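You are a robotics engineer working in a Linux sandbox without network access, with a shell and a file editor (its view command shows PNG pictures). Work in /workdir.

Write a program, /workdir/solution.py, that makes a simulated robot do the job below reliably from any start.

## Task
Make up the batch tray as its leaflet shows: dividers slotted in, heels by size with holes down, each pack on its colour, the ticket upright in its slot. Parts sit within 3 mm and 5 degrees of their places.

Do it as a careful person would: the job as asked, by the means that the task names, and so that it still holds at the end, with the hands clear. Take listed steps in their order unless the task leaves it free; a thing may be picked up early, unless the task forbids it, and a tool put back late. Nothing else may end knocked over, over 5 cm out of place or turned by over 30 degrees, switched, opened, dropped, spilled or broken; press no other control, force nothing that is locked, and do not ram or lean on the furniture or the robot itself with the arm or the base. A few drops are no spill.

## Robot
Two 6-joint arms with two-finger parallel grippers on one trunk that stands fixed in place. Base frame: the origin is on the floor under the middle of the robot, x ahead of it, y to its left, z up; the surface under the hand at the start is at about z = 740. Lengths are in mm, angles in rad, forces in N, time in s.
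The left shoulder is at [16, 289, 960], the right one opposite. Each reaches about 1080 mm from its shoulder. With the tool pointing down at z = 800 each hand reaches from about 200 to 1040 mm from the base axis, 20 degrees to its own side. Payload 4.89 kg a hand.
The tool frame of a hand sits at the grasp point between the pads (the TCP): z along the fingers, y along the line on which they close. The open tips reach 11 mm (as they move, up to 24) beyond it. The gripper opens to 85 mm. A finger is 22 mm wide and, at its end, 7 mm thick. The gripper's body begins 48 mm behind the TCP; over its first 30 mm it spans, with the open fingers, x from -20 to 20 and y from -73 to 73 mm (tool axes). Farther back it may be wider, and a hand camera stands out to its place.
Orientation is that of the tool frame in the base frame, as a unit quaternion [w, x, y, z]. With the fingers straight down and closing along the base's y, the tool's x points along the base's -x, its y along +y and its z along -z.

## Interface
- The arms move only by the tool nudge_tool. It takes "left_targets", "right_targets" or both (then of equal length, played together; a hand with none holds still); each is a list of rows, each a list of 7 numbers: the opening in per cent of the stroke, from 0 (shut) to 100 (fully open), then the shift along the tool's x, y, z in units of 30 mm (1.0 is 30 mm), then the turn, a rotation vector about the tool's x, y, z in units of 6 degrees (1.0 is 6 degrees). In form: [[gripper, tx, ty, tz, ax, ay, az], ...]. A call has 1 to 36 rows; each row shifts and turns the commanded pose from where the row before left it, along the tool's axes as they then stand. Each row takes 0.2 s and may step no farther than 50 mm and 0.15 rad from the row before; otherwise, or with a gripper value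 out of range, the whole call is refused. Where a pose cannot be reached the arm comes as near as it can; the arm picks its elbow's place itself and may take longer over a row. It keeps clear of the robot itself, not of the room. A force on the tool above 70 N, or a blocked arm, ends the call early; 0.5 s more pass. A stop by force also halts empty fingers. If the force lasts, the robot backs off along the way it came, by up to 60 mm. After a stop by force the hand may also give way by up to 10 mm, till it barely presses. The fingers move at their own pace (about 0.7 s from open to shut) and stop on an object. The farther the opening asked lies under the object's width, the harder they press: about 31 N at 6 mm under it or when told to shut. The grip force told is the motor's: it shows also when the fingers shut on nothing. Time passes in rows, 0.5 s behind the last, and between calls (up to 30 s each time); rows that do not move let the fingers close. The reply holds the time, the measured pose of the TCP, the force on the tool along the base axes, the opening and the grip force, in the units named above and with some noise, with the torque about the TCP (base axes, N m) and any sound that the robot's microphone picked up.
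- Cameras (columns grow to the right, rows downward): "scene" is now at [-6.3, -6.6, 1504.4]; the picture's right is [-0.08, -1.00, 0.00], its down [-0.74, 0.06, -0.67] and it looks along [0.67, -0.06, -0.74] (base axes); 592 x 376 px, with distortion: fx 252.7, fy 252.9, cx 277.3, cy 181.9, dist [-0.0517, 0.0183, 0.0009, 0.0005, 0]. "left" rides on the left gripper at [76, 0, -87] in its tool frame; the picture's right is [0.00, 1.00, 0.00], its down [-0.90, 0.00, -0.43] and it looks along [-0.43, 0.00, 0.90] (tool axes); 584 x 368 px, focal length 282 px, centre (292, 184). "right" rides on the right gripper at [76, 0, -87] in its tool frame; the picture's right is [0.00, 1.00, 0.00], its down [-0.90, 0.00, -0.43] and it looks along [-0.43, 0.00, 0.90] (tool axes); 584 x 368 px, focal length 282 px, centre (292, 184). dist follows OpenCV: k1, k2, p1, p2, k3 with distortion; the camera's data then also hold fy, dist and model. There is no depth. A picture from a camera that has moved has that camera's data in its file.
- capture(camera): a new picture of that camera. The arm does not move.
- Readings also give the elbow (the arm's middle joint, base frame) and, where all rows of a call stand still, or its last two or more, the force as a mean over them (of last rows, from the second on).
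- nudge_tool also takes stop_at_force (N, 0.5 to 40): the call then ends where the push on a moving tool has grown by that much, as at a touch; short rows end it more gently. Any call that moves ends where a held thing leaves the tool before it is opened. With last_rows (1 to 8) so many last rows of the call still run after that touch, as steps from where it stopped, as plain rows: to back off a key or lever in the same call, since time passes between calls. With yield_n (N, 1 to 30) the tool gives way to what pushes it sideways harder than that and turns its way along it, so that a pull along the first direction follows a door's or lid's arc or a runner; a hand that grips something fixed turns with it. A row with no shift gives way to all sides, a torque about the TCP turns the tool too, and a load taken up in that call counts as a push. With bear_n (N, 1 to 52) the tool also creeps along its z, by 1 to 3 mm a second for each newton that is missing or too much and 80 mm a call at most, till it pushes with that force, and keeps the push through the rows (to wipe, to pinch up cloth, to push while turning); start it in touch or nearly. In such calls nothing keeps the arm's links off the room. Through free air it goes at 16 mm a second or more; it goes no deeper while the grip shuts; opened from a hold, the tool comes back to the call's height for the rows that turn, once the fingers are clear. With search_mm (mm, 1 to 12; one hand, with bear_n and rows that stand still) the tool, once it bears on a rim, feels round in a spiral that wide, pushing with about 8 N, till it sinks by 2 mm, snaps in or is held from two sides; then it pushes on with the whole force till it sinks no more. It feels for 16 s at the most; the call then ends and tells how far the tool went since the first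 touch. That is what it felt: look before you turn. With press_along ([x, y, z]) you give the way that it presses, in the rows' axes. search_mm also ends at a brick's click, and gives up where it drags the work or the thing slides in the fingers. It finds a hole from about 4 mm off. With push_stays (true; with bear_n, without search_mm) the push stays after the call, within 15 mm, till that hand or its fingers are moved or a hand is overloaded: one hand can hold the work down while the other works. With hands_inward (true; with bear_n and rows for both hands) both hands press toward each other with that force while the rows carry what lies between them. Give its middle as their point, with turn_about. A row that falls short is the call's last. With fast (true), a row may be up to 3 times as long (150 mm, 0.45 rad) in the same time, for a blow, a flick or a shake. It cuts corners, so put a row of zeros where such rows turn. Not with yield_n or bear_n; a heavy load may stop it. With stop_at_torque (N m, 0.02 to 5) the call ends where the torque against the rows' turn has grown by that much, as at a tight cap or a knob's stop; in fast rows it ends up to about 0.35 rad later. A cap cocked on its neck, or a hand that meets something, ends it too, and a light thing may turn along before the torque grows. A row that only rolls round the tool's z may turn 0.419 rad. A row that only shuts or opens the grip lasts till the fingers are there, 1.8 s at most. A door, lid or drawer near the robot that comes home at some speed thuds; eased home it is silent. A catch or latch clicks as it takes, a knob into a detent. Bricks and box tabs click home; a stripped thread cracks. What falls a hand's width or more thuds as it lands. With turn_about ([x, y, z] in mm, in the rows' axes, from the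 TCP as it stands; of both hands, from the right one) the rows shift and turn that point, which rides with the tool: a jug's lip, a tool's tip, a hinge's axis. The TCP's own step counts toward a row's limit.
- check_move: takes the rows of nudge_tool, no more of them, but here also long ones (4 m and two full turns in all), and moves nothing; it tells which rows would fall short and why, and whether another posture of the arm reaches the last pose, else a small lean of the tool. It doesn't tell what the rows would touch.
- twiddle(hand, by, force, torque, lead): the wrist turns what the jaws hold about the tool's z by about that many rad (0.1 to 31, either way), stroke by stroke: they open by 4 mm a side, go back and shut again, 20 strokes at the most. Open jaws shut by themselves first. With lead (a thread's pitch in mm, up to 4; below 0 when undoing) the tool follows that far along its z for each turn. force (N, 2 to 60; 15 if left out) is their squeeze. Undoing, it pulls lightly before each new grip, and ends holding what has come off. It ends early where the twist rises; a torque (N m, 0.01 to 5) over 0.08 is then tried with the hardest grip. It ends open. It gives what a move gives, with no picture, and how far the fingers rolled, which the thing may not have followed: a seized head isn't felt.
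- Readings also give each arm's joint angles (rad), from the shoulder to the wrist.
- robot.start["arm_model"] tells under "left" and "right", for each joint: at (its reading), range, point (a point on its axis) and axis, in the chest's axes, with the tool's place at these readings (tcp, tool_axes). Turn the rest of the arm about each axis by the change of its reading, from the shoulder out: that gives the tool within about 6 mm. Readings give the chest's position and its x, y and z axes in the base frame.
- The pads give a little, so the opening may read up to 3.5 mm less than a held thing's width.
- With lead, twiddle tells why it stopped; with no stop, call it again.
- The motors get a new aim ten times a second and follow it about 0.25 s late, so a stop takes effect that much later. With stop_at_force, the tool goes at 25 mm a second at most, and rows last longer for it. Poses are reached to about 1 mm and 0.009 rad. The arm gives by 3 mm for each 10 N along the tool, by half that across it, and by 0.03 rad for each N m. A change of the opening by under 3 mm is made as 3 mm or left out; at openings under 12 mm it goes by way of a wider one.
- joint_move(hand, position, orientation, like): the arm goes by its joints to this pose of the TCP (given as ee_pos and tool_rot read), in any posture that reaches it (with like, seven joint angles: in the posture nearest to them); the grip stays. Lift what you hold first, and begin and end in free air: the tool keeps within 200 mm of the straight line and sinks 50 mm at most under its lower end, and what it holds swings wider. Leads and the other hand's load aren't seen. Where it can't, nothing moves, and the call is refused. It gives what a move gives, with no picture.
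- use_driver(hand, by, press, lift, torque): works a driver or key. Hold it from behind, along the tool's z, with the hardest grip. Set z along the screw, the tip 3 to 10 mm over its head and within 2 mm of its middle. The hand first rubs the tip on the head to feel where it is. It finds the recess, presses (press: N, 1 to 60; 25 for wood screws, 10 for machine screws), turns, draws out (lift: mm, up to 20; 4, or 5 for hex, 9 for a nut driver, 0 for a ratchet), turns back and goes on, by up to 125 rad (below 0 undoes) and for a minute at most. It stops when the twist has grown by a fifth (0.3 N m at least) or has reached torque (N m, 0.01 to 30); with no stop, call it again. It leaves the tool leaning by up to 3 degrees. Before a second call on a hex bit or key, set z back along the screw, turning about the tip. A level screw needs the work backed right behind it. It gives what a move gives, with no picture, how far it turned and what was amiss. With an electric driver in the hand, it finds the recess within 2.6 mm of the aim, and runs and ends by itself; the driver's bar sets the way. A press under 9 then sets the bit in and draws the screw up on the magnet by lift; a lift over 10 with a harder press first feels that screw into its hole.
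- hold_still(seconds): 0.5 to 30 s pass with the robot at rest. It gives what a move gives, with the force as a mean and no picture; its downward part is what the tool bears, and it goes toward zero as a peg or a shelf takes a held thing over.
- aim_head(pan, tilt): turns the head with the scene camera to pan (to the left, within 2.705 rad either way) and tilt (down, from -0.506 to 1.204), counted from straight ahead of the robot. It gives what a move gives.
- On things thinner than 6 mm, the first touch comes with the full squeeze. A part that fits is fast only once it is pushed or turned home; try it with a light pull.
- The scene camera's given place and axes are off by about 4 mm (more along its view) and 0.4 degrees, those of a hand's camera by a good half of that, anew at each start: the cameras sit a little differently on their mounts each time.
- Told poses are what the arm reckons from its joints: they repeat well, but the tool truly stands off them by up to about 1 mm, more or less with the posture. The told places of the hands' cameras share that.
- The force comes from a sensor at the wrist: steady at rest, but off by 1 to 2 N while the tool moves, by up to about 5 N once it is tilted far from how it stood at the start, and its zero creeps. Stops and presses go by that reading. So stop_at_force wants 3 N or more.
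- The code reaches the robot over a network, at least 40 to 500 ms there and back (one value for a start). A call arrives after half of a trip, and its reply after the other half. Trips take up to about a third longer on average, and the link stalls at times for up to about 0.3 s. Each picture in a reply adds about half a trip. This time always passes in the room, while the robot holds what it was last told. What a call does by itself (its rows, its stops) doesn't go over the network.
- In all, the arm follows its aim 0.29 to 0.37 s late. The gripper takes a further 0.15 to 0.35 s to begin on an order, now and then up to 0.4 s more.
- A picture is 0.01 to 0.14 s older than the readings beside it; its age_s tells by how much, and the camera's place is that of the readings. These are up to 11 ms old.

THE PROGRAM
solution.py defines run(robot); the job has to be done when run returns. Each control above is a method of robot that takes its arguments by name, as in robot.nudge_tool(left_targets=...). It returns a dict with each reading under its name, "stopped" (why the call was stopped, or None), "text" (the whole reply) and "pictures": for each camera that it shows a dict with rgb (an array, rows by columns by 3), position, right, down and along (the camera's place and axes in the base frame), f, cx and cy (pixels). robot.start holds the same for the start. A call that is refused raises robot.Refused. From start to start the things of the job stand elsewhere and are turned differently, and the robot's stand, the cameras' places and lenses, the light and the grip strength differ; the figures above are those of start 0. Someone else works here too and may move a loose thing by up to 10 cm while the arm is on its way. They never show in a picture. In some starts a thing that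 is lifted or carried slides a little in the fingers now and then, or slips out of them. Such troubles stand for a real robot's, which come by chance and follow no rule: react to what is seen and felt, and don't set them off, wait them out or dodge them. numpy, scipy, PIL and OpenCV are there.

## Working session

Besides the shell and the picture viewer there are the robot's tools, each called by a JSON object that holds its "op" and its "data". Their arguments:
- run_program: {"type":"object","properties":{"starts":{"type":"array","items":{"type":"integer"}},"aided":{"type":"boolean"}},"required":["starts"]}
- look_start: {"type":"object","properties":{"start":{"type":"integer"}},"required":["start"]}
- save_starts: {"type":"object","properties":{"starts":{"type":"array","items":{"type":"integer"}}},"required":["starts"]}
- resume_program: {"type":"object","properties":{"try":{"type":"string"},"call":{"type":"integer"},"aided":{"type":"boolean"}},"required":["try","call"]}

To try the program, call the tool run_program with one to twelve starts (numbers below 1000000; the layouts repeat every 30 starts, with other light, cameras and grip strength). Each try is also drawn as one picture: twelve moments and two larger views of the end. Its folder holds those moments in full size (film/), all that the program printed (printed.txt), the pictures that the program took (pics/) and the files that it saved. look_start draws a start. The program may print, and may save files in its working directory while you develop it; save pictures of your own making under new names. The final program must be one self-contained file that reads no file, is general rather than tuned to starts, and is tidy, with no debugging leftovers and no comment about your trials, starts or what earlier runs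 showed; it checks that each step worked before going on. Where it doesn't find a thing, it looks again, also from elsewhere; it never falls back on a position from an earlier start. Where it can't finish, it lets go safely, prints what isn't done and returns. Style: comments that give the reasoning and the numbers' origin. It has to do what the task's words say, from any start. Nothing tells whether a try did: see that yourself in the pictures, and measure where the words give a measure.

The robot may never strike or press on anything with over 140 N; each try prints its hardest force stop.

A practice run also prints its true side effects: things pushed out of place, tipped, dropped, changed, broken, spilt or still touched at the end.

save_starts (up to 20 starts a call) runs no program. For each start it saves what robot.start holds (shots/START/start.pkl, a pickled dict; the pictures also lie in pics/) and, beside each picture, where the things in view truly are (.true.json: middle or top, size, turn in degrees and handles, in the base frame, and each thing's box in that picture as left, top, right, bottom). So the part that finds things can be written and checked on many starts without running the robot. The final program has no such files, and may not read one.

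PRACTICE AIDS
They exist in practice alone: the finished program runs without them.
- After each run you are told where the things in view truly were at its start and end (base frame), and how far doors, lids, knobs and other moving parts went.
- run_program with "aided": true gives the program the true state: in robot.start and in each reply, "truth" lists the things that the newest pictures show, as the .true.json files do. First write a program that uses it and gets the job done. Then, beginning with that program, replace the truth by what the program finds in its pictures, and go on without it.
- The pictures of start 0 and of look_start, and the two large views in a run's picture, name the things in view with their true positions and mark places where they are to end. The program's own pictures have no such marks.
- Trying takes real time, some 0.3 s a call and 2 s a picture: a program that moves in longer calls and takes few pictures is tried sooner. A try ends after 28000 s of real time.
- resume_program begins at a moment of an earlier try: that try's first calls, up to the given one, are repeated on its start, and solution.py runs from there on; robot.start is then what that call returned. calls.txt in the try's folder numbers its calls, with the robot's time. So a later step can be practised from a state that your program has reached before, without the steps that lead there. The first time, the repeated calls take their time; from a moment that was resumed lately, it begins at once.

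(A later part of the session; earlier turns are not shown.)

```bash
cd /workdir && cat src/2_shapes.py
```

```text
# ----------------------------------------------------------------------------------- shapes
# All sizes were measured on close pictures of the parts. The tray's frame lies on the bench under
# the middle of its inside: x along its length toward the packs, y toward the ticket's slot.
# A part's frame lies in the middle of its underside and is parallel to the tray's once it is in.

BENCH = 740.0                   # height of the bench top
FLOOR, RIM = 6.0, 28.0          # the tray's floor and the top of its walls, over the bench
INSIDE = (160.0, 117.0)         # half length and half width between the walls
WALL = 8.0
ROWS = {"large": 78.0, "medium": 0.0, "small": -78.0, "red": 78.0, "white": 0.0, "grey": -78.0}
HEEL_COLUMNS = (-119.0, -37.0)
PACK_COLUMN = 82.0
LONG_SLOTS, SHORT_SLOTS = (39.0, -39.0), (-78.0, 4.0)   # the long dividers are notched at SHORT_SLOTS
TICKET_SLOT = (82.0, 132.0)
RIB = (6.2, 6.5)                # how far the ribs beside a divider's slot reach from the wall and from the slot's middle

DIVIDER_LENGTH = {"long": 318.8, "short": 232.8}
DIVIDER_THICKNESS, DIVIDER_HEIGHT = 4.0, 22.0
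NOTCH = [(-4.3, 0), (-2.4, 3.5), (-2.4, 11), (2.4, 11), (2.4, 3.5), (4.3, 0)]      # along the edge, depth
TICKET_SIZE = (66.0, 2.0, 55.0)
TICKET_IN_STAND, TICKET_IN_SLOT = 8.0, 12.0     # heights of its lower edge over the bench
RACK = (("short", -45.0), ("short", -15.0), ("long", 15.0), ("long", 45.0))     # across the rack
HEEL_SIZE = {"large": (60.0, 51.0, 17.2), "medium": (53.0, 45.0, 14.9), "small": (46.0, 39.0, 12.3)}
HEEL_SLOPE = 0.158              # the top rises toward the round back; the third size is its middle
HEEL_WIDEST = 0.103             # so many lengths behind the middle
HEEL_TAPER = 0.92               # the size of the underside, which has the holes, against that of the top
PACK_HEIGHT = 21.5
# The top cover is 0.85 mm larger all round than the printed patch, and lies a little askew on its stack.
TOP_COVER = {"red": (1.0, 0.2, 0.35 * DEG), "white": (-0.3, -1.0, 0.55 * DEG), "grey": (1.1, 0.6, -1.5 * DEG)}

# Right halves of the coloured patches, from the hollow side to the bulging side.
PACK_HALF = {
    "red": [(0, -12.1), (8, -12.5), (19.4, -14.2), (51.3, -22.6), (57, -23.5), (59.2, -22.8),
            (63, -19.1), (68.3, -15.5), (70.5, -12), (71.5, -7.5), (70.3, -3.9), (66.7, -0.9),
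            (55, 6.7), (38.5, 15.4), (30.5, 18.6), (20.5, 21.7), (8, 23.7), (0, 24.2)],
    "white": [(0, -12.2), (6, -12.3), (15.4, -13.7), (27.8, -16.7), (49, -23), (53.3, -23.5),
              (54.8, -22.9), (58, -18.6), (64, -15.1), (66.3, -10.5), (67, -5), (62.9, -1.1), (55, 4.8),
              (45.3, 10.8), (36.3, 15.5), (28.1, 18.9), (19.1, 21.9), (9.4, 23.7), (0, 24.1)],
    "grey": [(0, -12.2), (5.3, -12.3), (15.9, -14.1), (44.8, -22.8), (48.7, -23.1), (52.7, -18.6),
             (58.9, -15.3), (61.3, -11), (62.1, -5.5), (58.6, -1.6), (50.8, 4.6), (42.9, 10),
             (30.6, 16.8), (17.5, 21.4), (9.6, 23.1), (0, 23.7)],
}

# The letters printed in the heels' cells, clockwise, so that the bright floor is on the left.
LETTER = {
    "large": [(8.8, -11.2), (-7.8, -11.2), (-7.8, 11.3), (-3.5, 11.3), (-3.5, -7.5), (8.8, -7.5)],
    "medium": [(-9.7, -9.1), (-9.7, 9.5), (-4.5, 9.5), (-0.1, -4), (4.3, 9.5), (9.4, 9.5), (9.4, -9.1),
               (6.2, -9.1), (6.2, 4.8), (1.2, -9.1), (-1.2, -9.1), (-6.5, 4.8), (-6.5, -9.1)],
    "small": [(-6.3, -10.2), (-9, -7.8), (-9.7, -5.4), (-6, -4.8), (-3.3, -7.6), (0.9, -8.1),
              (3.9, -7.3), (5.2, -4.6), (2.9, -2.1), (-4.2, -0.3), (-7.5, 1.5), (-8.9, 4.7),
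              (-8.2, 8.5), (-5.5, 10.7), (-1.9, 11.6), (3.7, 11.3), (6.4, 10.2), (8.3, 6.8),
              (4.9, 5.9), (2.6, 8.2), (-1.2, 8.7), (-3.8, 7.8), (-4.8, 5.4), (-2.9, 3.2), (4.4, 1.4),
              (7.7, -0.3), (9.4, -4.5), (8.6, -7.9), (6, -10.2), (2.9, -11.2), (-2.8, -11.2)],
}

# What an edge looks like: brighter on its left, an outline that may step either way, or a thin
# dark line. ABSENT marks where a BRIGHT_LEFT edge must not go on: in a notch or past an end.
BRIGHT_LEFT, OUTLINE, LINE, ABSENT = range(4)


def heel_outline(size):
    """Anticlockwise: a flat front, nearly straight flanks and half an ellipse for the back."""
    length, width, _ = HEEL_SIZE[size]
    arc = np.linspace(-np.pi / 2, np.pi / 2, 25)
    back = np.c_[length * (HEEL_WIDEST + (0.5 - HEEL_WIDEST) * np.cos(arc)), width / 2 * np.sin(arc)]
    return np.r_[[(-length / 2, -0.465 * width)], back, [(-length / 2, 0.465 * width)]]


def pack_outline(colour):
    half = np.array(PACK_HALF[colour], float)
    return np.r_[half, half[-2:0:-1] * (-1, 1)]


def grown(outline, margin):
    side = np.roll(outline, -1, 0) - outline
    after = side[:, ::-1] * (1, -1) / np.linalg.norm(side, axis=1)[:, None]
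    before = np.roll(after, 1, 0)
    return outline + margin * (before + after) / (1 + np.sum(before * after, 1))[:, None]


def rectangle(half_x, half_y):
    return np.array([(-half_x, -half_y), (half_x, -half_y), (half_x, half_y), (-half_x, half_y)])


def at_height(outline, z):
    outline = np.asarray(outline, float)
    return np.c_[outline, np.broadcast_to(z, len(outline))]


def along(path, spacing):
    """Points at about that spacing along a path, and its direction at each."""
    steps = np.diff(path, axis=0)
    lengths = np.linalg.norm(steps, axis=1)
    starts = np.r_[0, np.cumsum(lengths)]
    count = max(1, round(starts[-1] / spacing))
    stations = (np.arange(count) + 0.5) * starts[-1] / count
    piece = np.searchsorted(starts, stations) - 1
    tangents = steps[piece] / lengths[piece, None]
    return path[piece] + tangents * (stations - starts[piece])[:, None], tangents


class Model:
    """Points along a thing's edges, and boxes of its own that can hide them, in its frame."""

    def __init__(self, through=(0, 0, 0), solid=None):
        self.through = np.array(through, float)     # from a plate's face to its back
        self.planes = None if solid is None else ConvexHull(solid).equations
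        self.points, self.tangents = np.zeros((0, 3)), np.zeros((0, 3))
        self.kinds = np.zeros(0, int)
        self.boxes, self.relief = [], None

    def trace(self, path, kind, spacing=2.0, closed=True):
        path = np.array(path, float)
        points, tangents = along(np.r_[path, path[:1]] if closed else path, spacing)
        self.points, self.tangents = np.r_[self.points, points], np.r_[self.tangents, tangents]
        self.kinds = np.r_[self.kinds, np.full(len(points), kind)]
        return self

    def join(self, other, pose):
        self.points = np.r_[self.points, apply(pose, other.points)]
        self.tangents = np.r_[self.tangents, other.tangents @ pose[:3, :3].T]
        self.kinds = np.r_[self.kinds, other.kinds]
        return self

    def block(self, points, margin):
        """Hide what lies behind the box round these points. Edges on its top stay in view."""
        self.boxes.append((points.min(0) - (margin, margin, -0.05), points.max(0) + (margin, margin, -0.05)))
        return self

    def among(self, relief):
        """The same model, but hidden where the things in that relief stand in front of it."""
        model = copy.copy(self)
        model.relief = relief
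        return model

    def contour(self, pose, eye):
        """The points in the base frame.

        A plate's narrow side is as bright as its face once it is turned up by 15 degrees; its far edge then shows.
        """
        points, through = apply(pose, self.points), pose[:3, :3] @ self.through
        outward = np.cross(through, self.tangents @ pose[:3, :3].T)
        bright = (outward[:, 2] > np.sin(15 * DEG) * np.linalg.norm(through)) & (np.sum(outward * (eye - points), 1) > 0)
        return points + bright[:, None] * through

    def facing(self, pose, eye):
        """On a solid, an edge shows where a face beside it is turned to the eye by 6 degrees or more."""
        if self.planes is None:
            return np.ones(len(self.points), bool)
        ray = apply(inverse(pose), eye) - self.points
        nearer = self.points + ray / np.linalg.norm(ray, axis=1)[:, None]
        return (nearer @ self.planes[:, :3].T + self.planes[:, 3]).max(1) > np.sin(6 * DEG)

    def in_sight(self, pose, eye):
        clear = self.facing(pose, eye)
        if self.relief:
            points = apply(pose, self.points)
            rays = points + (eye - points) / (eye - points)[:, 2:] * np.arange(1.0, RIM, 2)[:, None, None]
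            clear &= self.relief.depths(rays).max(0) < 2
        ray = apply(inverse(pose), eye) - self.points + 1e-9
        for low, high in self.boxes:
            a, b = (low - self.points) / ray, (high - self.points) / ray
            enter, leave = np.minimum(a, b).max(1), np.maximum(a, b).min(1)
            # A box behind the point does not hide it, but the point is then no part of an outline.
            clear &= (enter > leave) | ((leave < 0) & (self.kinds != OUTLINE))
        return clear


class Kind:
    """A kind of part: its footprint, its height and the edges that show when it is the right way up."""

    def __init__(self, name, family, outline, height, model, rest=0.0):
        self.name, self.family, self.outline, self.height, self.upright = name, family, outline, height, model
        self.rest = rest        # height of its underside over the bench before it is taken
        self.faces = {}         # of a plate, the edges that show when its side +y or -y is up
        self.all_round = None   # of a heel, the edges on all its sides, for when it has turned over
        self.half_length = outline[:, 0].max()
        ring = along(np.r_[outline, outline[:1]], 6.0)[0]
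        self.body = np.concatenate([at_height(ring, z) for z in np.linspace(0, height, 4)])
        self.middle = frame((0, 0, height / 2))

    def model(self, pose):
        if self.all_round and pose[2, 2] < np.cos(58 * DEG):
            return self.all_round
        # From 25 degrees on, a plate's face shows more of itself than its thin top.
        return self.faces[np.sign(pose[2, 1])] if self.faces and abs(pose[2, 1]) > 0.42 else self.upright

    def straightened(self, pose):
        """Upright, with its top where it was."""
        return flat(*apply(pose, (0, 0, self.height))[:2], pose[2, 3], yaw_of(pose))

    def __str__(self):
        return f"{self.name} {self.family}".strip()


def face_models(thickness, strokes):
    """Both faces of a plate from (path, kind, spacing); paths are in x and z, anticlockwise as seen from -y."""
    faces = {side: Model(through=(0, -side * thickness, 0)) for side in (1, -1)}
    for (side, face), (path, kind, spacing) in itertools.product(faces.items(), strokes):
        face.trace([(x, side * thickness / 2, z) for x, z in path][::-side], kind, spacing, closed=False)
    return faces


def trace_bar(model, pose, start, end, kind, spacing=3.0):
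    """Both edges of a divider's bright top, from start to end along it."""
    for way in (1, -1):
        edge = [(x, -way * DIVIDER_THICKNESS / 2, DIVIDER_HEIGHT) for x in (start, end)[::way]]
        model.trace(apply(pose, edge), kind, spacing, closed=False)


def divider_kind(name):
    half, height = DIVIDER_LENGTH[name] / 2, DIVIDER_HEIGHT
    upper, lower = (SHORT_SLOTS, ()) if name == "long" else ((), LONG_SLOTS[::-1])
    mouths = [x + side * NOTCH[-1][0] for x in upper for side in (-1, 1)]
    stops = [-half] + mouths + [half]
    top = Model()
    for start, end in zip(stops[::2], stops[1::2]):
        trace_bar(top, frame(), start, end, BRIGHT_LEFT)
    for start, end in zip(mouths[::2], mouths[1::2]):
        trace_bar(top, frame(), start + 1.5, end - 1.5, ABSENT, 1.0)
    for way in (1, -1):
        top.trace([(way * half, way * y, height) for y in (-1.2, 1.2)], BRIGHT_LEFT, 0.4, closed=False)
        trace_bar(top, frame(), way * (half + 22) - 18, way * (half + 22) + 18, ABSENT)
    kind = Kind(name, "divider", rectangle(half, DIVIDER_THICKNESS / 2), height, top, rest=6.0)
    profile = ([(-half, 0)] + [(x + dx, depth) for x in lower for dx, depth in NOTCH] + [(half, 0), (half, height)]
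               + [(x - dx, height - depth) for x in upper[::-1] for dx, depth in NOTCH] + [(-half, height), (-half, 0)])
    # A wall or a strip of tape has two long edges too, so ends and notches get more points to the millimetre.
    strokes = [(edge, BRIGHT_LEFT, 4.0 if abs(edge[1][0] - edge[0][0]) > 10 else 1.8) for edge in zip(profile, profile[1:])]
    strokes += [([(x - 18 * way, z), (x + 18 * way, z)], ABSENT, 4.0)
                for x in (half + 22, -half - 22) for way, z in ((1, 0), (-1, height))]
    kind.faces = face_models(DIVIDER_THICKNESS, strokes)
    return kind


def heel_kind(size):
    outline = heel_outline(size)
    top = at_height(outline, HEEL_SIZE[size][2] + HEEL_SLOPE * outline[:, 0])
    kind = Kind(size, "heel", outline, top[:, 2].max(), Model().trace(top, BRIGHT_LEFT))
    kind.body[:, 2] *= (HEEL_SIZE[size][2] + HEEL_SLOPE * kind.body[:, 0]) / kind.height
    underside = at_height(HEEL_TAPER * outline, 0)
    hollow = at_height(outline * (0.57, 0.485) - (0.064 * HEEL_SIZE[size][0], 0), 0)
    kind.all_round = Model(solid=np.r_[top, underside]).trace(top, OUTLINE).trace(underside, OUTLINE).trace(hollow, OUTLINE, 4)
    for corner in (0, -1):
        kind.all_round.trace([top[corner], underside[corner]], OUTLINE, closed=False)
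    return kind


def pack_kind(colour):
    outline = grown(pack_outline(colour), 0.85)
    x, y, yaw = TOP_COVER[colour]
    top = apply(flat(x, y, 0, yaw), at_height(outline, PACK_HEIGHT))
    return Kind(colour, "pack", outline, PACK_HEIGHT, Model().trace(top, BRIGHT_LEFT))


def ticket_kind():
    length, thickness, height = TICKET_SIZE
    x, y = length / 2, thickness / 2
    standing, hidden = Model(), RIM - TICKET_IN_SLOT        # by its stand or its slot
    for side in (1, -1):
        standing.trace([(-x, side * y, hidden), (-x, side * y, height), (x, side * y, height), (x, side * y, hidden)],
                       OUTLINE, closed=False)
        # All that shows of its ends from straight above.
        standing.trace([(side * x, -0.5, height), (side * x, 0.5, height)], OUTLINE, 0.2, closed=False)
    standing.block(corners((-x, x), (-y, y), (0, height)), -0.05)
    kind = Kind("", "ticket", rectangle(x, y), height, standing, rest=TICKET_IN_STAND)
    kind.faces = face_models(thickness, [([(-x, 0), (x, 0), (x, height), (-x, height), (-x, 0)], OUTLINE, 2.0)])
    return kind


DIVIDERS = {name: divider_kind(name) for name in DIVIDER_LENGTH}
HEELS = [heel_kind(size) for size in HEEL_SIZE]
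PACKS = [pack_kind(colour) for colour in PACK_HALF]
TICKET = ticket_kind()
# The ticket when it has fallen on a face, with its top toward -y, and the ticket's own frame in that one.
CARD_OUTLINE = rectangle(TICKET_SIZE[0] / 2, TICKET_SIZE[2] / 2)
CARD = Kind("fallen", "ticket", CARD_OUTLINE, TICKET_SIZE[1], Model().trace(at_height(CARD_OUTLINE, TICKET_SIZE[1]), OUTLINE))
TICKET_ON_CARD = frame((0, TICKET_SIZE[2] / 2, TICKET_SIZE[1] / 2), (np.pi / 2, 0, 0))

# The places in the tray's frame, in the leaflet's order. A plate that is the same at both ends may stand either way round.
PLACES = {
    DIVIDERS["long"]: [flat(0, y, FLOOR) for y in LONG_SLOTS],
    DIVIDERS["short"]: [flat(x, 0, FLOOR, way * np.pi / 2) for x in SHORT_SLOTS for way in (1, -1)],
    **{kind: [flat(x, ROWS[kind.name], FLOOR) for x in HEEL_COLUMNS] for kind in HEELS},
    **{kind: [flat(PACK_COLUMN, ROWS[kind.name], FLOOR)] for kind in PACKS},
    TICKET: [flat(*TICKET_SLOT, TICKET_IN_SLOT, yaw) for yaw in (0, np.pi)],
}


def tray_model(contents=(), dividers=True):
    """The prints on the tray's floor and the tops of its ribs and dividers; contents are (kind, pose in the tray)."""
    model, z = Model(), FLOOR + 0.3
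    for size, x in itertools.product(HEEL_SIZE, HEEL_COLUMNS):
        model.trace(at_height(heel_outline(size) + (x, ROWS[size]), z), LINE, 4)
        model.trace(at_height(np.add(LETTER[size], (x, ROWS[size])), z), BRIGHT_LEFT, 3)
    for colour in PACK_HALF:
        model.trace(at_height(pack_outline(colour) + (PACK_COLUMN + 0.2, ROWS[colour]), z), OUTLINE, 4)
    x, y = INSIDE
    for way in (1, -1):
        model.block(corners((way * x, way * (x + WALL)), (-y, y), (FLOOR, RIM)), 1.5)
        model.block(corners((-x, x), (way * y, way * (y + WALL)), (FLOOR, RIM)), 1.5)
        slots = [flat(way * x, slot, RIM, np.pi * (way > 0)) for slot in LONG_SLOTS]       # each with x out of its wall
        slots += [flat(slot, way * y, RIM, -way * np.pi / 2) for slot in SHORT_SLOTS]
        for slot, side in itertools.product(slots, (1, -1)):
            # A rib's outer side and its front, which is 2 mm wide, short of their corners.
            for edge, spacing in (([(1.5, RIB[1]), (5.5, RIB[1])], 1.0), ([(RIB[0], 6.0), (RIB[0], 5.0)], 0.5)):
                model.trace(apply(slot, at_height(edge, 0) * (1, -side, 1))[::side], BRIGHT_LEFT, spacing, closed=False)
    for kind, pose in contents:
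        model.block(apply(pose, kind.body), 1.5)
        if dividers and kind.family == "divider" and is_level(pose):
            half = kind.half_length - 8        # short of the ribs
            trace_bar(model, pose, -half, half, BRIGHT_LEFT, 6.0)
    return model
```

```bash
cd /workdir && cat src/5_scene.py; cat /tmp/notch.py
```

```text
# ------------------------------------------------------------------------------------ scene

# A part's own model agrees by 0.8 to 1, in a glare by less, and one of the next size by 0.6 at most.
LIKELY, SURE, CERTAIN = 0.55, 0.68, 0.83
YAW_STEP = {"heel": 15 * DEG, "pack": 6 * DEG, "divider": 2 * DEG}      # 4 to 7 mm at the ends


class Relief:
    """Heights over the bench, on a grid of cell mm."""

    ORIGIN, EXTENT = np.array([200.0, -800.0]), np.array([1100, 1600])

    def __init__(self, cell=1):
        self.cell, self.heights = cell, np.zeros(self.EXTENT[::-1] // cell, np.uint8)

    def draw(self, tops):
        """Add things by their upper outlines, each a millimetre wider for the error of sight and hand."""
        for top in sorted(tops, key=lambda top: top[:, 2].max()):
            polygon = [np.round((top[:, :2] - self.ORIGIN) * 16).astype(np.int32)]
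            height = int(max(0, round(top[:, 2].max() - BENCH)))
            cv2.fillPoly(self.heights, polygon, height, shift=4)
            cv2.polylines(self.heights, polygon, True, height, 2, shift=4)
        return self

    def cells(self, points):
        cells = np.clip(np.round((points[..., :2] - self.ORIGIN) / self.cell).astype(int), 0, self.EXTENT // self.cell - 1)
        return cells[..., 1], cells[..., 0]

    def depths(self, points):
        """How far under the surface each point lies."""
        return BENCH + self.heights[self.cells(points)] - points[..., 2]

    def lift_needed(self, pose, points):
        return float(self.depths(apply(pose, points)).max())


class Surroundings(Relief):
    """The things that are no part of the job, as far as pictures from several sides can tell.

    Where a pixel shows the bench or a known thing, its whole ray is free of them. What no picture
    clears that way, and has more of the same under it, is taken for solid.
    """

    def __init__(self, views, known):
        super().__init__(cell=4)
        masks = [self.bench_pixels(view, known) for view in views]
        grid = level_grid(self.ORIGIN + (self.EXTENT - self.cell) / 2, (self.EXTENT - self.cell) / 2, self.cell, BENCH)

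        def cleared(height):
            return np.any([view.sample(view.project(grid + (0, 0, height))[0], mask) for view, mask in zip(views, masks)], 0)

        # The bench's front edge is the only one a metre long that runs across between the robot and the tray.
        line = Model().trace([(0, -500, 0), (0, 500, 0)], OUTLINE, 5.0, closed=False)
        found = Sweep(views, (480, 0), (200, 2), 500, cell=4.0).likeliest(
            line, frame((0, 0, BENCH)), np.arange(-10, 10, 0.5) * DEG, count=4)
        _, self.edge = best_fit(views, line, found, spread=(10, 0, 0, 0, 0, 0.01))
        log('edge', _, show(self.edge))  #DEV
        self.brink = self.inland(grid) < -20        # the cells that are well beyond it
        solid = ndimage.binary_opening(~cleared(4) & (self.inland(grid) > 20))
        # Low down it may overhang its foot by up to 28 mm, as a label does that sticks out of a printer.
        within = ndimage.distance_transform_edt(~solid) * self.cell <= 28
        for height in range(4, 255, 10):
            unseen = ~cleared(height)
            solid = ndimage.binary_dilation(solid, iterations=2, mask=unseen & within & (height < 100)) & unseen
            self.heights[solid] = min(255, height + 8)

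    @staticmethod
    def bench_pixels(view, known):
        """Wood, tape and board are about as warm in colour as the bench; steel, plastic and paper are not."""
        red, green, blue = np.moveaxis(np.log(cv2.GaussianBlur(view.image, (0, 0), 0.8) + 8), 2, 0)
        # Red burns out first. In wood it lies about as far over green as green does over blue.
        full_red = np.where(view.image[..., 0] > BURNT, np.maximum(red, 1.8 * green - 0.8 * blue), red)
        over_blue, over_green = np.median(view.colours(level_grid((700, 0), (200, 520), 10, BENCH).reshape(-1, 3),
                                                       np.dstack([full_red - blue, full_red - green])), 0)
        mask = ((full_red - blue > over_blue - 0.2) & (red - green < over_green + 0.2)).astype(np.uint8)
        for points in known:
            view.paint(mask, points, 1, margin=4)
        # The drawings on the leaflets have the same colours, but they are islands.
        _, labels, boxes, _ = cv2.connectedComponentsWithStats(cv2.erode(mask & view.free, np.ones((3, 3))))
        return ((labels > 0) & (boxes[labels, 4] > 5000)).astype(np.uint8)

    def inland(self, points):
        """How far behind the bench's front edge points lie."""
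        return apply(inverse(self.edge), points)[..., 0]

    def doubt(self, pose, points):
        """The share of the points that may be in a strange thing."""
        points = apply(pose, points)
        return float(np.mean(self.depths(points) > np.maximum(0, BENCH + 1 - points[:, 2])))


class Part:
    def __init__(self, kind):
        self.kind = kind
        self.pose = None        # while it is in a hand or has to be looked for
        self.near = None        # a point near which to look for it
        self.home = None        # where it last stood in its holder or lay on the bench
        self.missed = None      # where the hand that came to take it has just failed to see it
        self.shunned = []       # tool poses at which the hand met something on the way to it
        self.slides = 0         # how often it has been slid since it was last lifted
        self.ruled_out = []     # points round which it was looked for in vain

    def lose(self, near):
        self.pose, self.near = None, near


class Scene:
    """What is known of the things on the bench."""

    def __init__(self, tray):
        self.tray, self.rack, self.stand, self.surroundings = tray, None, None, None
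        kinds = 2 * list(DIVIDERS.values()) + 2 * HEELS + PACKS + [TICKET]
        self.parts = [Part(kind) for kind in kinds]

    def over_tray(self, pose):
        x, y = (inverse(self.tray) @ pose)[:2, 3]
        return abs(x) < INSIDE[0] + WALL and -INSIDE[1] - WALL < y < TICKET_SLOT[1] + 4

    def known(self, without=None):
        return [part for part in self.parts if part.pose is not None and part is not without]

    def contents(self):
        return [part for part in self.known() if self.over_tray(part.pose)]

    def tray_model(self, dividers=True):
        return tray_model([(part.kind, inverse(self.tray) @ part.pose) for part in self.contents()], dividers)

    def move_tray(self, tray):
        for part in self.contents():
            part.pose = tray @ inverse(self.tray) @ part.pose
        self.tray = tray

    def settle(self, part, pose):
        """Note where a part is. If it stands as it did at first, its holder is there too."""
        part.pose, part.ruled_out = pose, []
        if is_level(pose) and abs(pose[2, 3] - BENCH - part.kind.rest) < 1 and not self.over_tray(pose):
            part.home = pose
            if part.kind is TICKET:
                self.stand = raised(pose, -TICKET_IN_STAND)

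    def tops(self, without=None):
        """The upper outlines of all known things but one."""
        x, y = INSIDE
        tray = [(rectangle(x, y), FLOOR), (rectangle(38.5, 7) + TICKET_SLOT, RIM)]
        for way in (1, -1):
            tray += [(rectangle(WALL / 2, y + WALL) + (way * (x + WALL / 2), 0), RIM),
                     (rectangle(x, WALL / 2) + (0, way * (y + WALL / 2)), RIM)]
            tray += [(rectangle(*RIB[::-1]) + (slot, way * y), RIM) for slot in SHORT_SLOTS]
            tray += [(rectangle(*RIB) + (way * x, slot), RIM) for slot in LONG_SLOTS]
        rack = [(rectangle(12, 55) + (95, 0), 15), (rectangle(12, 55) - (95, 0), 15), (rectangle(83, 8), 5)]
        stand = [(rectangle(30, 20), 8), (rectangle(22, 7), 22)]
        tops = [apply(pose, at_height(*shape)) for pose, shapes in ((self.tray, tray), (self.rack, rack), (self.stand, stand))
                if pose is not None for shape in shapes]
        for part in self.known(without):
            heights = np.linspace(part.kind.height, 0, 1 if is_level(part.pose) else 8)
            tops += [apply(part.pose, at_height(part.kind.outline, z)) for z in heights]
        return tops

    def relief(self, without=None):
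        return Relief().draw(self.tops(without))

    def resting_places(self, part):
        """Level spots with room all round, on the bench or on the tray's floor, where a part can wait."""
        if part.kind is TICKET:
            return []
        relief, outline = self.relief(without=part), grown(part.kind.outline, 5.0)
        ring = along(np.r_[outline, outline[:1]], 3.0)[0]
        room = at_height(np.r_[ring, ring / 2], 0)
        columns = HEEL_COLUMNS + (0, 45, PACK_COLUMN, 119) + tuple(way * x for x in range(220, 420, 45) for way in (1, -1))
        places = []
        for x, y, yaw in itertools.product(columns, (-78, 0, 78, 195), np.arange(0, 360, 45) * DEG):
            pose = self.tray @ flat(x, y, 0, yaw)
            points = apply(pose, room)
            ground = relief.depths(points)
            if (np.ptp(ground) < 0.5 and ground.max() < FLOOR + 0.5 and self.surroundings.inland(points).min() > 10
                    and not self.surroundings.doubt(pose, room)):
                places.append(raised(pose, ground.max()))
        return places

    # ---- finding parts in pictures

    def best_sighting(self, part, views, poses, **options):
        """The best fit from those starting poses that is no other part and no drawing on a leaflet."""
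        kind = part.kind
        taken = [(other.pose @ other.kind.middle)[:3, 3] for other in self.known(without=part)]
        siblings = [other for other in HEELS + PACKS if other.family == kind.family and other is not kind]
        relief = self.relief(without=part)
        screen = relief if options.get("spread") in (TUMBLED, ON_EDGE) else None
        options = {"least": 0.5, **options}
        fits = [fit(views, kind.model(pose).among(screen), pose, **options) for pose in poses]
        for score, pose in by_score(fits):
            middle = (pose @ kind.middle)[:3, 3]
            if (score > 0 and all(np.linalg.norm(middle - point) > 9 for point in taken)
                    and all(np.linalg.norm((middle - point)[:2]) > 10 for point in part.ruled_out)
                    and np.mean(relief.depths(apply(pose, kind.body)) > 4) < 0.6
                    and (kind.model(pose) is not TICKET.upright or stands_yellow(views, pose))
                    and not (self.surroundings and self.surroundings.doubt(pose, kind.body) > 0.6)
                    and all(fit(views, other.model(pose).among(screen), pose, **options)[0] < score for other in siblings)):
                return score, pose
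        return 0.0, None

    def sighting(self, part, views, poses, **options):
        """A divider's long edges fit anywhere along it and any way round, so its ends and notches get a second round."""
        kind = part.kind
        score, pose = self.best_sighting(part, views, poses, **options)
        if not (score and kind.family == "divider"):
            return score, pose
        turns = [(0, 0, 0), (0, 0, np.pi)] + [(np.pi, 0, 0), (0, np.pi, 0)] * (kind.model(pose) is not kind.upright)
        poses = [pose @ kind.middle @ frame((x, 0, 0), turn) @ inverse(kind.middle) for x in range(-60, 61, 5) for turn in turns]
        return self.best_sighting(part, views, poses, **options)

    def find_upright(self, part, sweep):
        """Look for a part that stands on the bench or in its holder as at first, or on the tray's floor."""
        kind, views = part.kind, sweep.views
        if kind is TICKET:
            spots = [spot for spot in yellow_spots(views, [kind.rest + 32]) if sweep.covers(spot)]
            # It is the same on both faces, so half a turn covers all ways for it to stand.
            edges = sweep.likeliest(kind.upright, frame((0, 0, BENCH + kind.rest)), np.arange(-180, 0, 6) * DEG, count=60)
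            poses = [pose for pose in edges if any(distance(pose, frame(spot)) < 45 for spot in spots)]
            poses += [flat(x, y, BENCH + kind.rest, yaw * DEG) for x, y, _ in spots for yaw in range(-165, 0, 30)]
            poses.append(self.tray @ PLACES[TICKET][0])
            score, pose = self.best_sighting(part, views, poses, spread=STANDING, reaches=(12, 8, 5, 3, 2, 1))
            return score, kind.straightened(pose) if score else None
        yaws, poses = np.arange(0, 2 * np.pi, YAW_STEP[kind.family]), []
        for z in {0, kind.rest, FLOOR}:
            poses += [pose for pose in sweep.likeliest(kind.upright, frame((0, 0, BENCH + z)), yaws, count=14)
                      if z in ((FLOOR,) if self.over_tray(pose) else (0, kind.rest))]
        return self.sighting(part, views, poses)

    def find_tumbled(self, part, sweep):
        """Look for a part that has fallen, and may lie aslant on other things."""
        kind, views, relief = part.kind, sweep.views, self.relief(without=part)

        def possible(pose):
            """It can neither be sunk in other things nor float over them."""
            depths = relief.depths(apply(pose, kind.body))
            return np.mean(depths > 7) < 0.3 and depths.max() > -9

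        def swept(turns, model=None):
            poses, yaws = [], np.arange(0, 2 * np.pi, YAW_STEP[kind.family])
            for turn, height in itertools.product(turns, range(1, int(RIM) + 1, 9)):
                stance = turn @ inverse(kind.middle)
                stance = raised(stance, BENCH + height - apply(stance, kind.body)[:, 2].min())
                likely = sweep.likeliest(model or kind.model(turn), stance, yaws, count=20, most_points=45)
                poses += itertools.islice(filter(possible, likely), 4)
            return poses

        def best_of(poses, spread):
            # One picture, or one long edge, can be matched by a piece of wall. The ticket has its colour to tell it.
            return self.sighting(part, views, poses, spread=spread, reaches=(6, 4, 3, 2, 1, 1),
                                 least=0.7 if kind.family == "divider" else 0.5, times=1 if kind is TICKET else 2)

        def rolled(*rolls):     # a divider is too long to slope much along its length
            return [pitched(pitch * DEG) @ frame(turn=(roll * DEG, 0, 0)) for pitch in (0, -3, 3, -6, 6, -10, 10) for roll in rolls]

        def tilted(*tilts):     # some 25 degrees apart
            return [frame(turn=tilt * DEG * np.array([np.cos(way), np.sin(way), 0])) for tilt in tilts
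                    for way in np.linspace(0, 2 * np.pi, 1 if tilt == 0 else 16 if 35 < tilt < 140 else 8, endpoint=False)]

        if kind is TICKET:
            poses = yellow_cards(views, [spot for spot in yellow_spots(views, range(2, 60, 7)) if sweep.covers(spot)])
            # Flat on the bench it can be burnt out to white by a glare, but there its outline is plain.
            poses += [card @ TICKET_ON_CARD
                      for card in sweep.likeliest(CARD.upright, frame((0, 0, BENCH)), np.arange(0, 180, 8) * DEG, count=8)]
            score, pose = best_of(list(filter(possible, poses)), TUMBLED)
            return score, top_up(views, pose) if score else None
        if kind.family == "divider":
            return by_score([best_of(swept(rolled(0)), ON_EDGE),
                             best_of(swept(rolled(90, -90, 50, -50, 130, -130)), TUMBLED)])[0]
        found = [best_of(swept(tilted(0, 15, 30, 48)), TUMBLED)]
        if kind.all_round and found[0][0] < CERTAIN:
            found.append(best_of(swept(tilted(22, 36, 51, 66, 84, 104, 126, 148, 171), kind.all_round), TUMBLED))
        return by_score(found)[0]
from corner import *
import glob,re
def views_of(run,calls):
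    P=sorted(glob.glob(f'/workdir/runs/{run}/p[0-9]*.pkl'),key=lambda f:int(re.findall(r'p(\d+)\.pkl',f)[0]))
    I=sorted([f for f in glob.glob(f'/workdir/runs/{run}/pics/*.png') if not os.path.basename(f).startswith('000')],key=lambda f:int(os.path.basename(f).split('_')[0]))
    N=[int(re.findall(r'p(\d+)\.pkl',f)[0]) for f in P]
    _,mounts=pickle.load(open(f'/workdir/runs/{run}/cal.pickle','rb')); out=[]
    for c in calls:
        i=N.index(c); d=pickle.load(open(P[i],'rb')); pic=dict(d['pic'],rgb=cv2.imread(I[i])[...,::-1]); assert d['hand'] in I[i]
        sp=np.interp(np.median(cv2.imread(f'/workdir/runs/{run}/pics/000_{d["hand"]}.png')),(150,200),(0,1.5))
        out.append(View(d['hand'],pic,mounts[d['hand']],sp))
    return out
def cases():
    for f in sorted(glob.glob('/workdir/runs/0[3-9]*/log.txt')):
        run=f.split('/')[-2]; pics=[]; up=tu=None
        for l in open(f):
            if m:=re.match(r'  #(\d+) picture',l): pics.append(int(m[1]))
            elif l.startswith('  upright'):
                m=re.match(r'  upright (\w+) divider (\S+) \[(.*)\]',l); up=m and (m[1],float(m[2]),np.array(m[3].split(),float)); tu=None
            elif (m:=re.match(r'  tumbled (\S+) \[(.*)\]',l)): tu=(float(m[1]),np.array(m[2].split(),float))
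            elif up and (m:=re.match(r'  found TRUE-est \[(.*)\] yaw \S+ tilt (\d+)',l)):
                t=int(m[2]); v=tu[1] if tu and up[1]<0.94*tu[0] else up[2]
                if (t<20 or t>160) and np.abs(np.array(m[1].split(),float)).max()<6: yield run,pics[-3:],up[0],frame(v[:3],v[3:]*DEG),t
if __name__=='__main__':
    R=collections.defaultdict(list)
    for run,calls,name,pose,t in cases():
        try: V=views_of(run,calls)
        except Exception as e: continue
        m=Model()
        for x in (SHORT_SLOTS if name=='long' else LONG_SLOTS): trace_bar(m,frame(),x-2.8,x+2.8,BRIGHT_LEFT,1.0)
        R[name,t>90].append((round(agreement(V,m,pose),2),run[:3]+run[9:]+':'+str(calls[0])))
    for k,v in R.items(): print(k,len(v),[a for a,b in sorted(v)],sorted(v)[:2],sorted(v)[-2:])
```

```bash
cd /workdir && cp -r src dev/src_ctx16a && sed -n 150,347p src/3_vision.py; cat dev/resume.py; cat dev/drop.py dev/drop3.py
```

```text
    hits, count, seen = 0.0, 0, 0
    for view in views:
        match = Match(view, model, pose, 2.5)
        hit = match.clear * (np.abs(match.off) < 0.8 * np.maximum(1, match.scale))
        hits += np.sum(np.where(match.kinds == ABSENT, -2, 1) * hit)
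        count += np.sum(match.kinds != ABSENT)
        seen = seen + match.seen
    return float(hits / count) if np.mean(seen[model.kinds != ABSENT] >= times) >= least and count else 0.0


def gauss_newton(terms, spread, state):
    """One step for unknowns now at state, each expected within its spread of zero (0 holds it fast)."""
    matrix, pull = np.eye(len(spread)), -state / np.where(spread > 0, spread, np.inf)
    for match, slope in terms:
        slope, weights = slope * spread, match.weights()
        matrix += slope.T @ (slope * weights[:, None])
        pull += slope.T @ (weights * match.off)
    return np.linalg.solve(matrix, pull) * spread


LYING = (30, 30, 0, 0, 0, 0.5)      # a thing on level ground can only shift and turn
STANDING = (30, 30, 0, 0.05, 0, 0.5)        # the ticket may also lean by some 4 degrees in its stand
TUMBLED = (10, 10, 10, 0.3, 0.3, 0.3)
ON_EDGE = (10, 10, 10, 0, 0.3, 0.3)     # a divider's thin top tells nothing of a roll about its length


def fit(views, model, pose, spread=LYING, reaches=(5, 3, 2, 1, 1), **in_view):
    """Move a model onto its edges in the pictures. Returns the agreement and the pose."""
    moved = np.zeros(6)
    for reach in reaches:
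        matches = [Match(view, model, pose, reach) for view in views]
        step = gauss_newton([(match, match.by_pose) for match in matches], np.array(spread, float), moved)
        pose, moved = pose @ frame(step[:3], step[3:]), moved + step
    return agreement(views, model, pose, **in_view), pose


def by_score(results):
    return sorted(results, key=lambda result: -result[0])


def best_fit(views, model, poses, **options):
    return by_score(fit(views, model, pose, **options) for pose in poses)[0]


def calibrate(close, far, model, pose):
    """Correct both cameras' mounts on pictures of one thing from many sides. Returns its pose and the mounts.

    The task gives a mount as off by some 2 mm, more along its view, and 0.25 degrees. The arm's own
    error, about 0.4 mm, differs with the posture, so each picture gets a small correction of its own.
    """
    mount, arm = (2, 2, 3.5, 0.005, 0.005, 0.005), (0.4, 0.4, 0.4, 0.0007, 0.0007, 0.0007)
    spread = np.concatenate([LYING, mount, mount] + [arm] * len(close + far))
    state = np.zeros((3 + len(close + far), 6))
    # While most edges are still matched to their neighbours, each round gains only a little. On the
    # far pictures they would stay matched so, and these join in only when the mounts are about right.
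    rounds = [(close, reach) for reach in np.repeat((8, 6, 4, 3, 2), 4)]
    rounds += [(close + far, reach) for reach in np.repeat((4, 3, 2, 1), 3)]
    for views, reach in rounds:
        terms = []
        for index, view in enumerate(views):
            rows = [1 + HANDS.index(view.hand), 3 + index]
            view.mount = state[rows].sum(0)
            match = Match(view, model, pose, reach)
            slope = np.zeros((len(match.off),) + state.shape)
            slope[:, 0], slope[:, rows] = match.by_pose, match.by_mount[:, None]
            terms.append((match, slope.reshape(-1, state.size)))
        step = gauss_newton(terms, spread, state.ravel()).reshape(-1, 6)
        pose, state = pose @ frame(step[0, :3], step[0, 3:]), state + step
    return pose, dict(zip(HANDS, state[1:3]))


def level_grid(centre, half, cell, z):
    xs, ys = (np.arange(c - h, c + h + cell / 2, cell) for c, h in zip(centre, np.broadcast_to(half, 2)))
    return np.stack(np.broadcast_arrays(xs[None], ys[:, None], float(z)), -1)


def edge_field(views, grid):
    """Direction of the edges on a level, as a doubled angle so that bright and dark sides count alike."""
    field, count = np.zeros(grid.shape[:2] + (2,), np.float32), np.zeros(grid.shape[:2], np.float32)
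    for view in views:
        image, free = view.plan(grid)
        free = ndimage.binary_erosion(free)
        gx, gy = cv2.Sobel(image, -1, 1, 0) / 4, cv2.Sobel(image, -1, 0, 1) / 4
        energy = (gx * gx + gy * gy).sum(2) + 3 * (2.5 * view.grain) ** 2
        field += np.stack([(gx * gx - gy * gy).sum(2), 2 * (gx * gy).sum(2)], -1) * (free / energy)[..., None]
        count += free
    return cv2.GaussianBlur(field / np.maximum(count, 1)[..., None], (0, 0), 0.7)


class Sweep:
    """Tries models at every place within half of centre, on the pictures' edges redrawn layer by layer."""

    LAYER, DIRECTIONS = 3.0, 12

    def __init__(self, views, centre, half, radius, cell=2.0):
        self.views, self.cell, self.border = views, cell, int(radius / cell) + 2
        self.grid = level_grid(centre, np.add(half, self.border * cell), cell, BENCH)
        self.centre, self.half, self.layers = centre, half, {}

    def covers(self, point):
        return bool(np.all(np.abs(point[:2] - self.centre[:2]) < self.half))

    def layer(self, index):
        """For each direction, how well an edge that way fits at each place of a layer."""
        if index not in self.layers:
            field = edge_field(self.views, self.grid + (0, 0, index * self.LAYER))
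            angles = np.linspace(0, 2 * np.pi, self.DIRECTIONS, endpoint=False)
            self.layers[index] = [-field @ np.float32([np.cos(angle), np.sin(angle)]) for angle in angles]
        return self.layers[index]

    def likeliest(self, model, stance, yaws, count, most_points=70):
        """The best poses for a model at the height and tilt of stance."""
        # On a layer, a steep edge runs another way in each picture.
        some = np.flatnonzero((np.abs(model.tangents @ stance[2, :3]) < 0.45) & model.facing(stance, raised(stance, 400)[:3, 3]))
        some = some[::len(some) // most_points + 1]
        height, width = np.subtract(self.grid.shape[:2], 2 * self.border)
        best, best_yaw = np.full((height, width), -np.inf, np.float32), np.zeros((height, width))
        for yaw in yaws:
            pose = flat(0, 0, -BENCH, yaw) @ stance
            spots = np.round(apply(pose, model.points[some]) / (self.cell, self.cell, self.LAYER)).astype(int)
            tx, ty, _ = pose[:3, :3] @ model.tangents[some].T
            # Where there must be no edge, one counts against the place: half a turn of the doubled angle.
            turns = np.arctan2(ty, tx) / np.pi + (model.kinds[some] == ABSENT) / 2
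            directions = np.round(turns * self.DIRECTIONS).astype(int) % self.DIRECTIONS
            score = np.zeros_like(best)
            for (x, y, z), direction in zip((spots + (self.border, self.border, 0)).tolist(), directions):
                score += self.layer(z)[direction][y:y + height, x:x + width]
            best_yaw[score > best] = yaw
            np.maximum(score, best, out=best)
        rows, columns = np.nonzero(best == ndimage.maximum_filter(best, int(14 / self.cell) | 1))
        order = np.argsort(-best[rows, columns])[:count]
        return [flat(*self.grid[row + self.border, column + self.border, :2], 0, best_yaw[row, column]) @ stance
                for row, column in zip(rows[order], columns[order])]


def yellowness(view):
    """Green over the mean of red and blue, against the picture's median, which tells the camera's colour cast.

    Bench, paper and steel come to 1, the tray's wood to 1.2 at most, and the ticket to 1.3 or more even in a glare.
    """
    red, green, blue = np.moveaxis(view.image + 5, 2, 0)
    ratio = green ** 2 / (red * blue)
    return np.where((red > 0.75 * green) & (view.free > 0), ratio / np.median(ratio[view.free > 0]), np.float32(1))


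def stands_yellow(views, pose):
    """Whether some picture shows a standing ticket's face there. The edges of an empty slot can pass for its outline."""
    face = apply(pose, corners(np.linspace(-26, 26, 9), (0,), np.linspace(24, 50, 5)))
    return any(np.mean(view.sample(view.project(face)[0][None], yellowness(view)) > 1.25) > 0.7 for view in views)


def yellow_spots(views, heights):
    """Where yellow patches no larger than the ticket lie, if their middles are at those heights over the bench."""
    spots = {}
    for view in views:
        yellow = yellowness(view)
        for least in (1.25, 1.45):      # how yellow it looks depends on the light
            _, _, boxes, middles = cv2.connectedComponentsWithStats((yellow > least).astype(np.uint8))
            for (_, _, width, height, area), ray in zip(boxes[1:], view.rays(middles[1:])):
                for z in heights:
                    depth = (BENCH + z - view.pose[2, 3]) / min(ray[2], -1e-3)
                    pixel = depth / view.f
                    if 25 < max(width, height) * pixel < 110 and area * pixel ** 2 > 250:
                        spot = view.pose[:3, 3] + depth * ray
                        spots[tuple(np.round(spot / 7))] = spot
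    return list(spots.values())


def yellow_cards(views, spots):
    """The 40 ways for the ticket to lie at those spots in which it is most yellow within its outline and least round it."""
    length, _, height = TICKET_SIZE
    ring = along(np.array([(-1, 0, -1), (1, 0, -1), (1, 0, 1), (-1, 0, 1), (-1, 0, -1)], float), 0.4)[0]
    points = np.r_[ring * (length / 2 - 5, 0, height / 2 - 5), ring * (length / 2 + 5, 0, height / 2 + 5)]
    turns = Rotation.from_euler("ZXY", list(itertools.product(range(0, 360, 15), range(0, 91, 15), range(0, 180, 15))),
                                degrees=True)
    turned = np.einsum("tij,pj->tpi", turns.as_matrix(), points)
    masks, found = [np.clip((yellowness(view) - 1.1) / 0.25, 0, 1) for view in views], []
    for spot in spots:
        seen = np.mean([view.sample(view.project(turned + spot)[0], mask) for view, mask in zip(views, masks)], 0)
        scores = seen[:, :len(ring)].mean(1) - seen[:, len(ring):].mean(1)
        found += [(scores[k], frame(spot, turns[k].as_rotvec()) @ inverse(TICKET.middle))
                  for k in np.argsort(-scores)[:4] if scores[k] > 0.2]
    return [pose for _, pose in by_score(found)[:40]]


def top_up(views, pose):
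    """The ticket's pose, turned end for end if need be: its heading is printed near its top, and its foot is blank."""
    length, _, height = TICKET_SIZE
    band = corners(np.linspace(-0.35, 0.35, 30) * length, (0,), np.linspace(0.7, 0.86, 5) * height)

    def lettering(pose):
        """The plainest picture of the band counts, since a wall's edge may cross it in another."""
        seen = [view.colours(apply(pose, band)) for view in views]
        return min((np.abs(np.diff(colours.reshape(30, -1), axis=0)).mean() for colours in seen if len(colours) == len(band)),
                   default=0)

    return max(pose, pose @ TICKET.middle @ pitched(np.pi) @ inverse(TICKET.middle), key=lettering)
# usage: resume.py run:dumpcall ... (then resume at call dumpcall-1)
import sys,os,pickle,base64,zlib,glob,subprocess
os.chdir('/workdir'); subprocess.run(['./build.sh'],stdout=subprocess.DEVNULL); D={}
for a in sys.argv[1:]:
    r,c=a.split(':'); c=int(c)
    t=[float(l.split()[1]) for l in open(f'runs/{r}/calls.txt') if l.split()[0]==str(c-1)][0]
    D[t]=pickle.load(open(f'runs/{r}/s{c:03d}.pkl','rb'))
open('solution.py','a').write(f'''
import base64,zlib
_D=_pickle.loads(zlib.decompress(base64.b64decode({base64.b64encode(zlib.compress(pickle.dumps(D)))!r})))
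def _work(self):
    d=_D[min(_D,key=lambda t:abs(t-self.arms.reading['clock']))]
    self.scene=s=Scene(d['tray']); s.rack,s.stand=d['rack'],d['stand']; self.arms.mount=d['mount']
    s.surroundings=u=Surroundings.__new__(Surroundings); u.cell=4; u.heights,u.edge=d['sur']
    u.brink=u.inland(level_grid(u.ORIGIN + (u.EXTENT - 4) / 2, (u.EXTENT - 4) / 2, 4, BENCH))<-20
    for p,(pose,near,home) in zip(s.parts,d['parts']): p.pose,p.near,p.home=pose,near,home
    part=s.parts[d['index']]; log('EMULATED resume',part.kind)
    twins=[p for p in s.parts if p.kind is part.kind and p is not part]
    def free(): return [pl for pl in PLACES[part.kind] if not any(p.pose is not None and distance(p.pose,s.tray@pl)<8 for p in twins)]
    places=free(); share=len(PLACES[part.kind])//(1+len(twins))
    self.undone=[(part,places[:share])]+([(twins[0],places[share:])] if places[share:] else [])
    self.bring(*self.undone[0])
Job.work=_work
_r2=run
def run(robot):
    robot.start['pictures']={{h:dict(rgb=np.zeros(3)) for h in HANDS}}; _r2(robot)
''')

# ---- emulated drops (development only)
DROP={'ticket':1}
ONLY=('divider','heel','pack','ticket')
ROWS_AT=(2,3,4,5,6,7,8,10)
_carry=Job.carry; _count=collections.Counter(); _sab=[None]
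def _dropping(self,part,hand,grasp,end):
    f=part.kind.family
    if _count[id(part)]<DROP.get(f,0):
        _count[id(part)]+=1
        _sab[0]=ROWS_AT[int(abs(self.scene.tray[0,3]*1000+self.arms.reading['clock']*10))%len(ROWS_AT)]
    return _carry(self,part,hand,grasp,end)
Job.carry=_dropping
_get=_Spy.__getattr__
def _getattr(s,name):
    call=_get(s,name)
    if name!='nudge_tool' or _sab[0] is None: return call
    def sab(**k):
        n=_sab[0]; _sab[0]=None
        for key in k:
            if key.endswith('targets'):
                n=min(n,max(0,len(k[key])-3)); rows=(k[key]+[k[key][-1][:1]+[0]*6]*3)[:n+3]
                k[key]=[[min(100,r[0]+(22 if i>=n else 0))]+r[1:] for i,r in enumerate(rows)]
        log('  EMULATED DROP at row',n)
        return call(**k)
    return sab
_Spy.__getattr__=_getattr
_steps=Job.steps
Job.steps=lambda self:[s for s in _steps(self) if s[0].kind.family in ONLY]

DROP={'divider':1}
ONLY=('divider',)
ROWS_AT=(0,1,1,2,2,3,4)
MOST_TRIES=9
_bt=Job.bring_twin
def _bring_twin(self,part):
    for p in self.scene.parts:
        if p.kind is part.kind: _count[id(p)]=9
    _bt(self,part)
Job.bring_twin=_bring_twin
```

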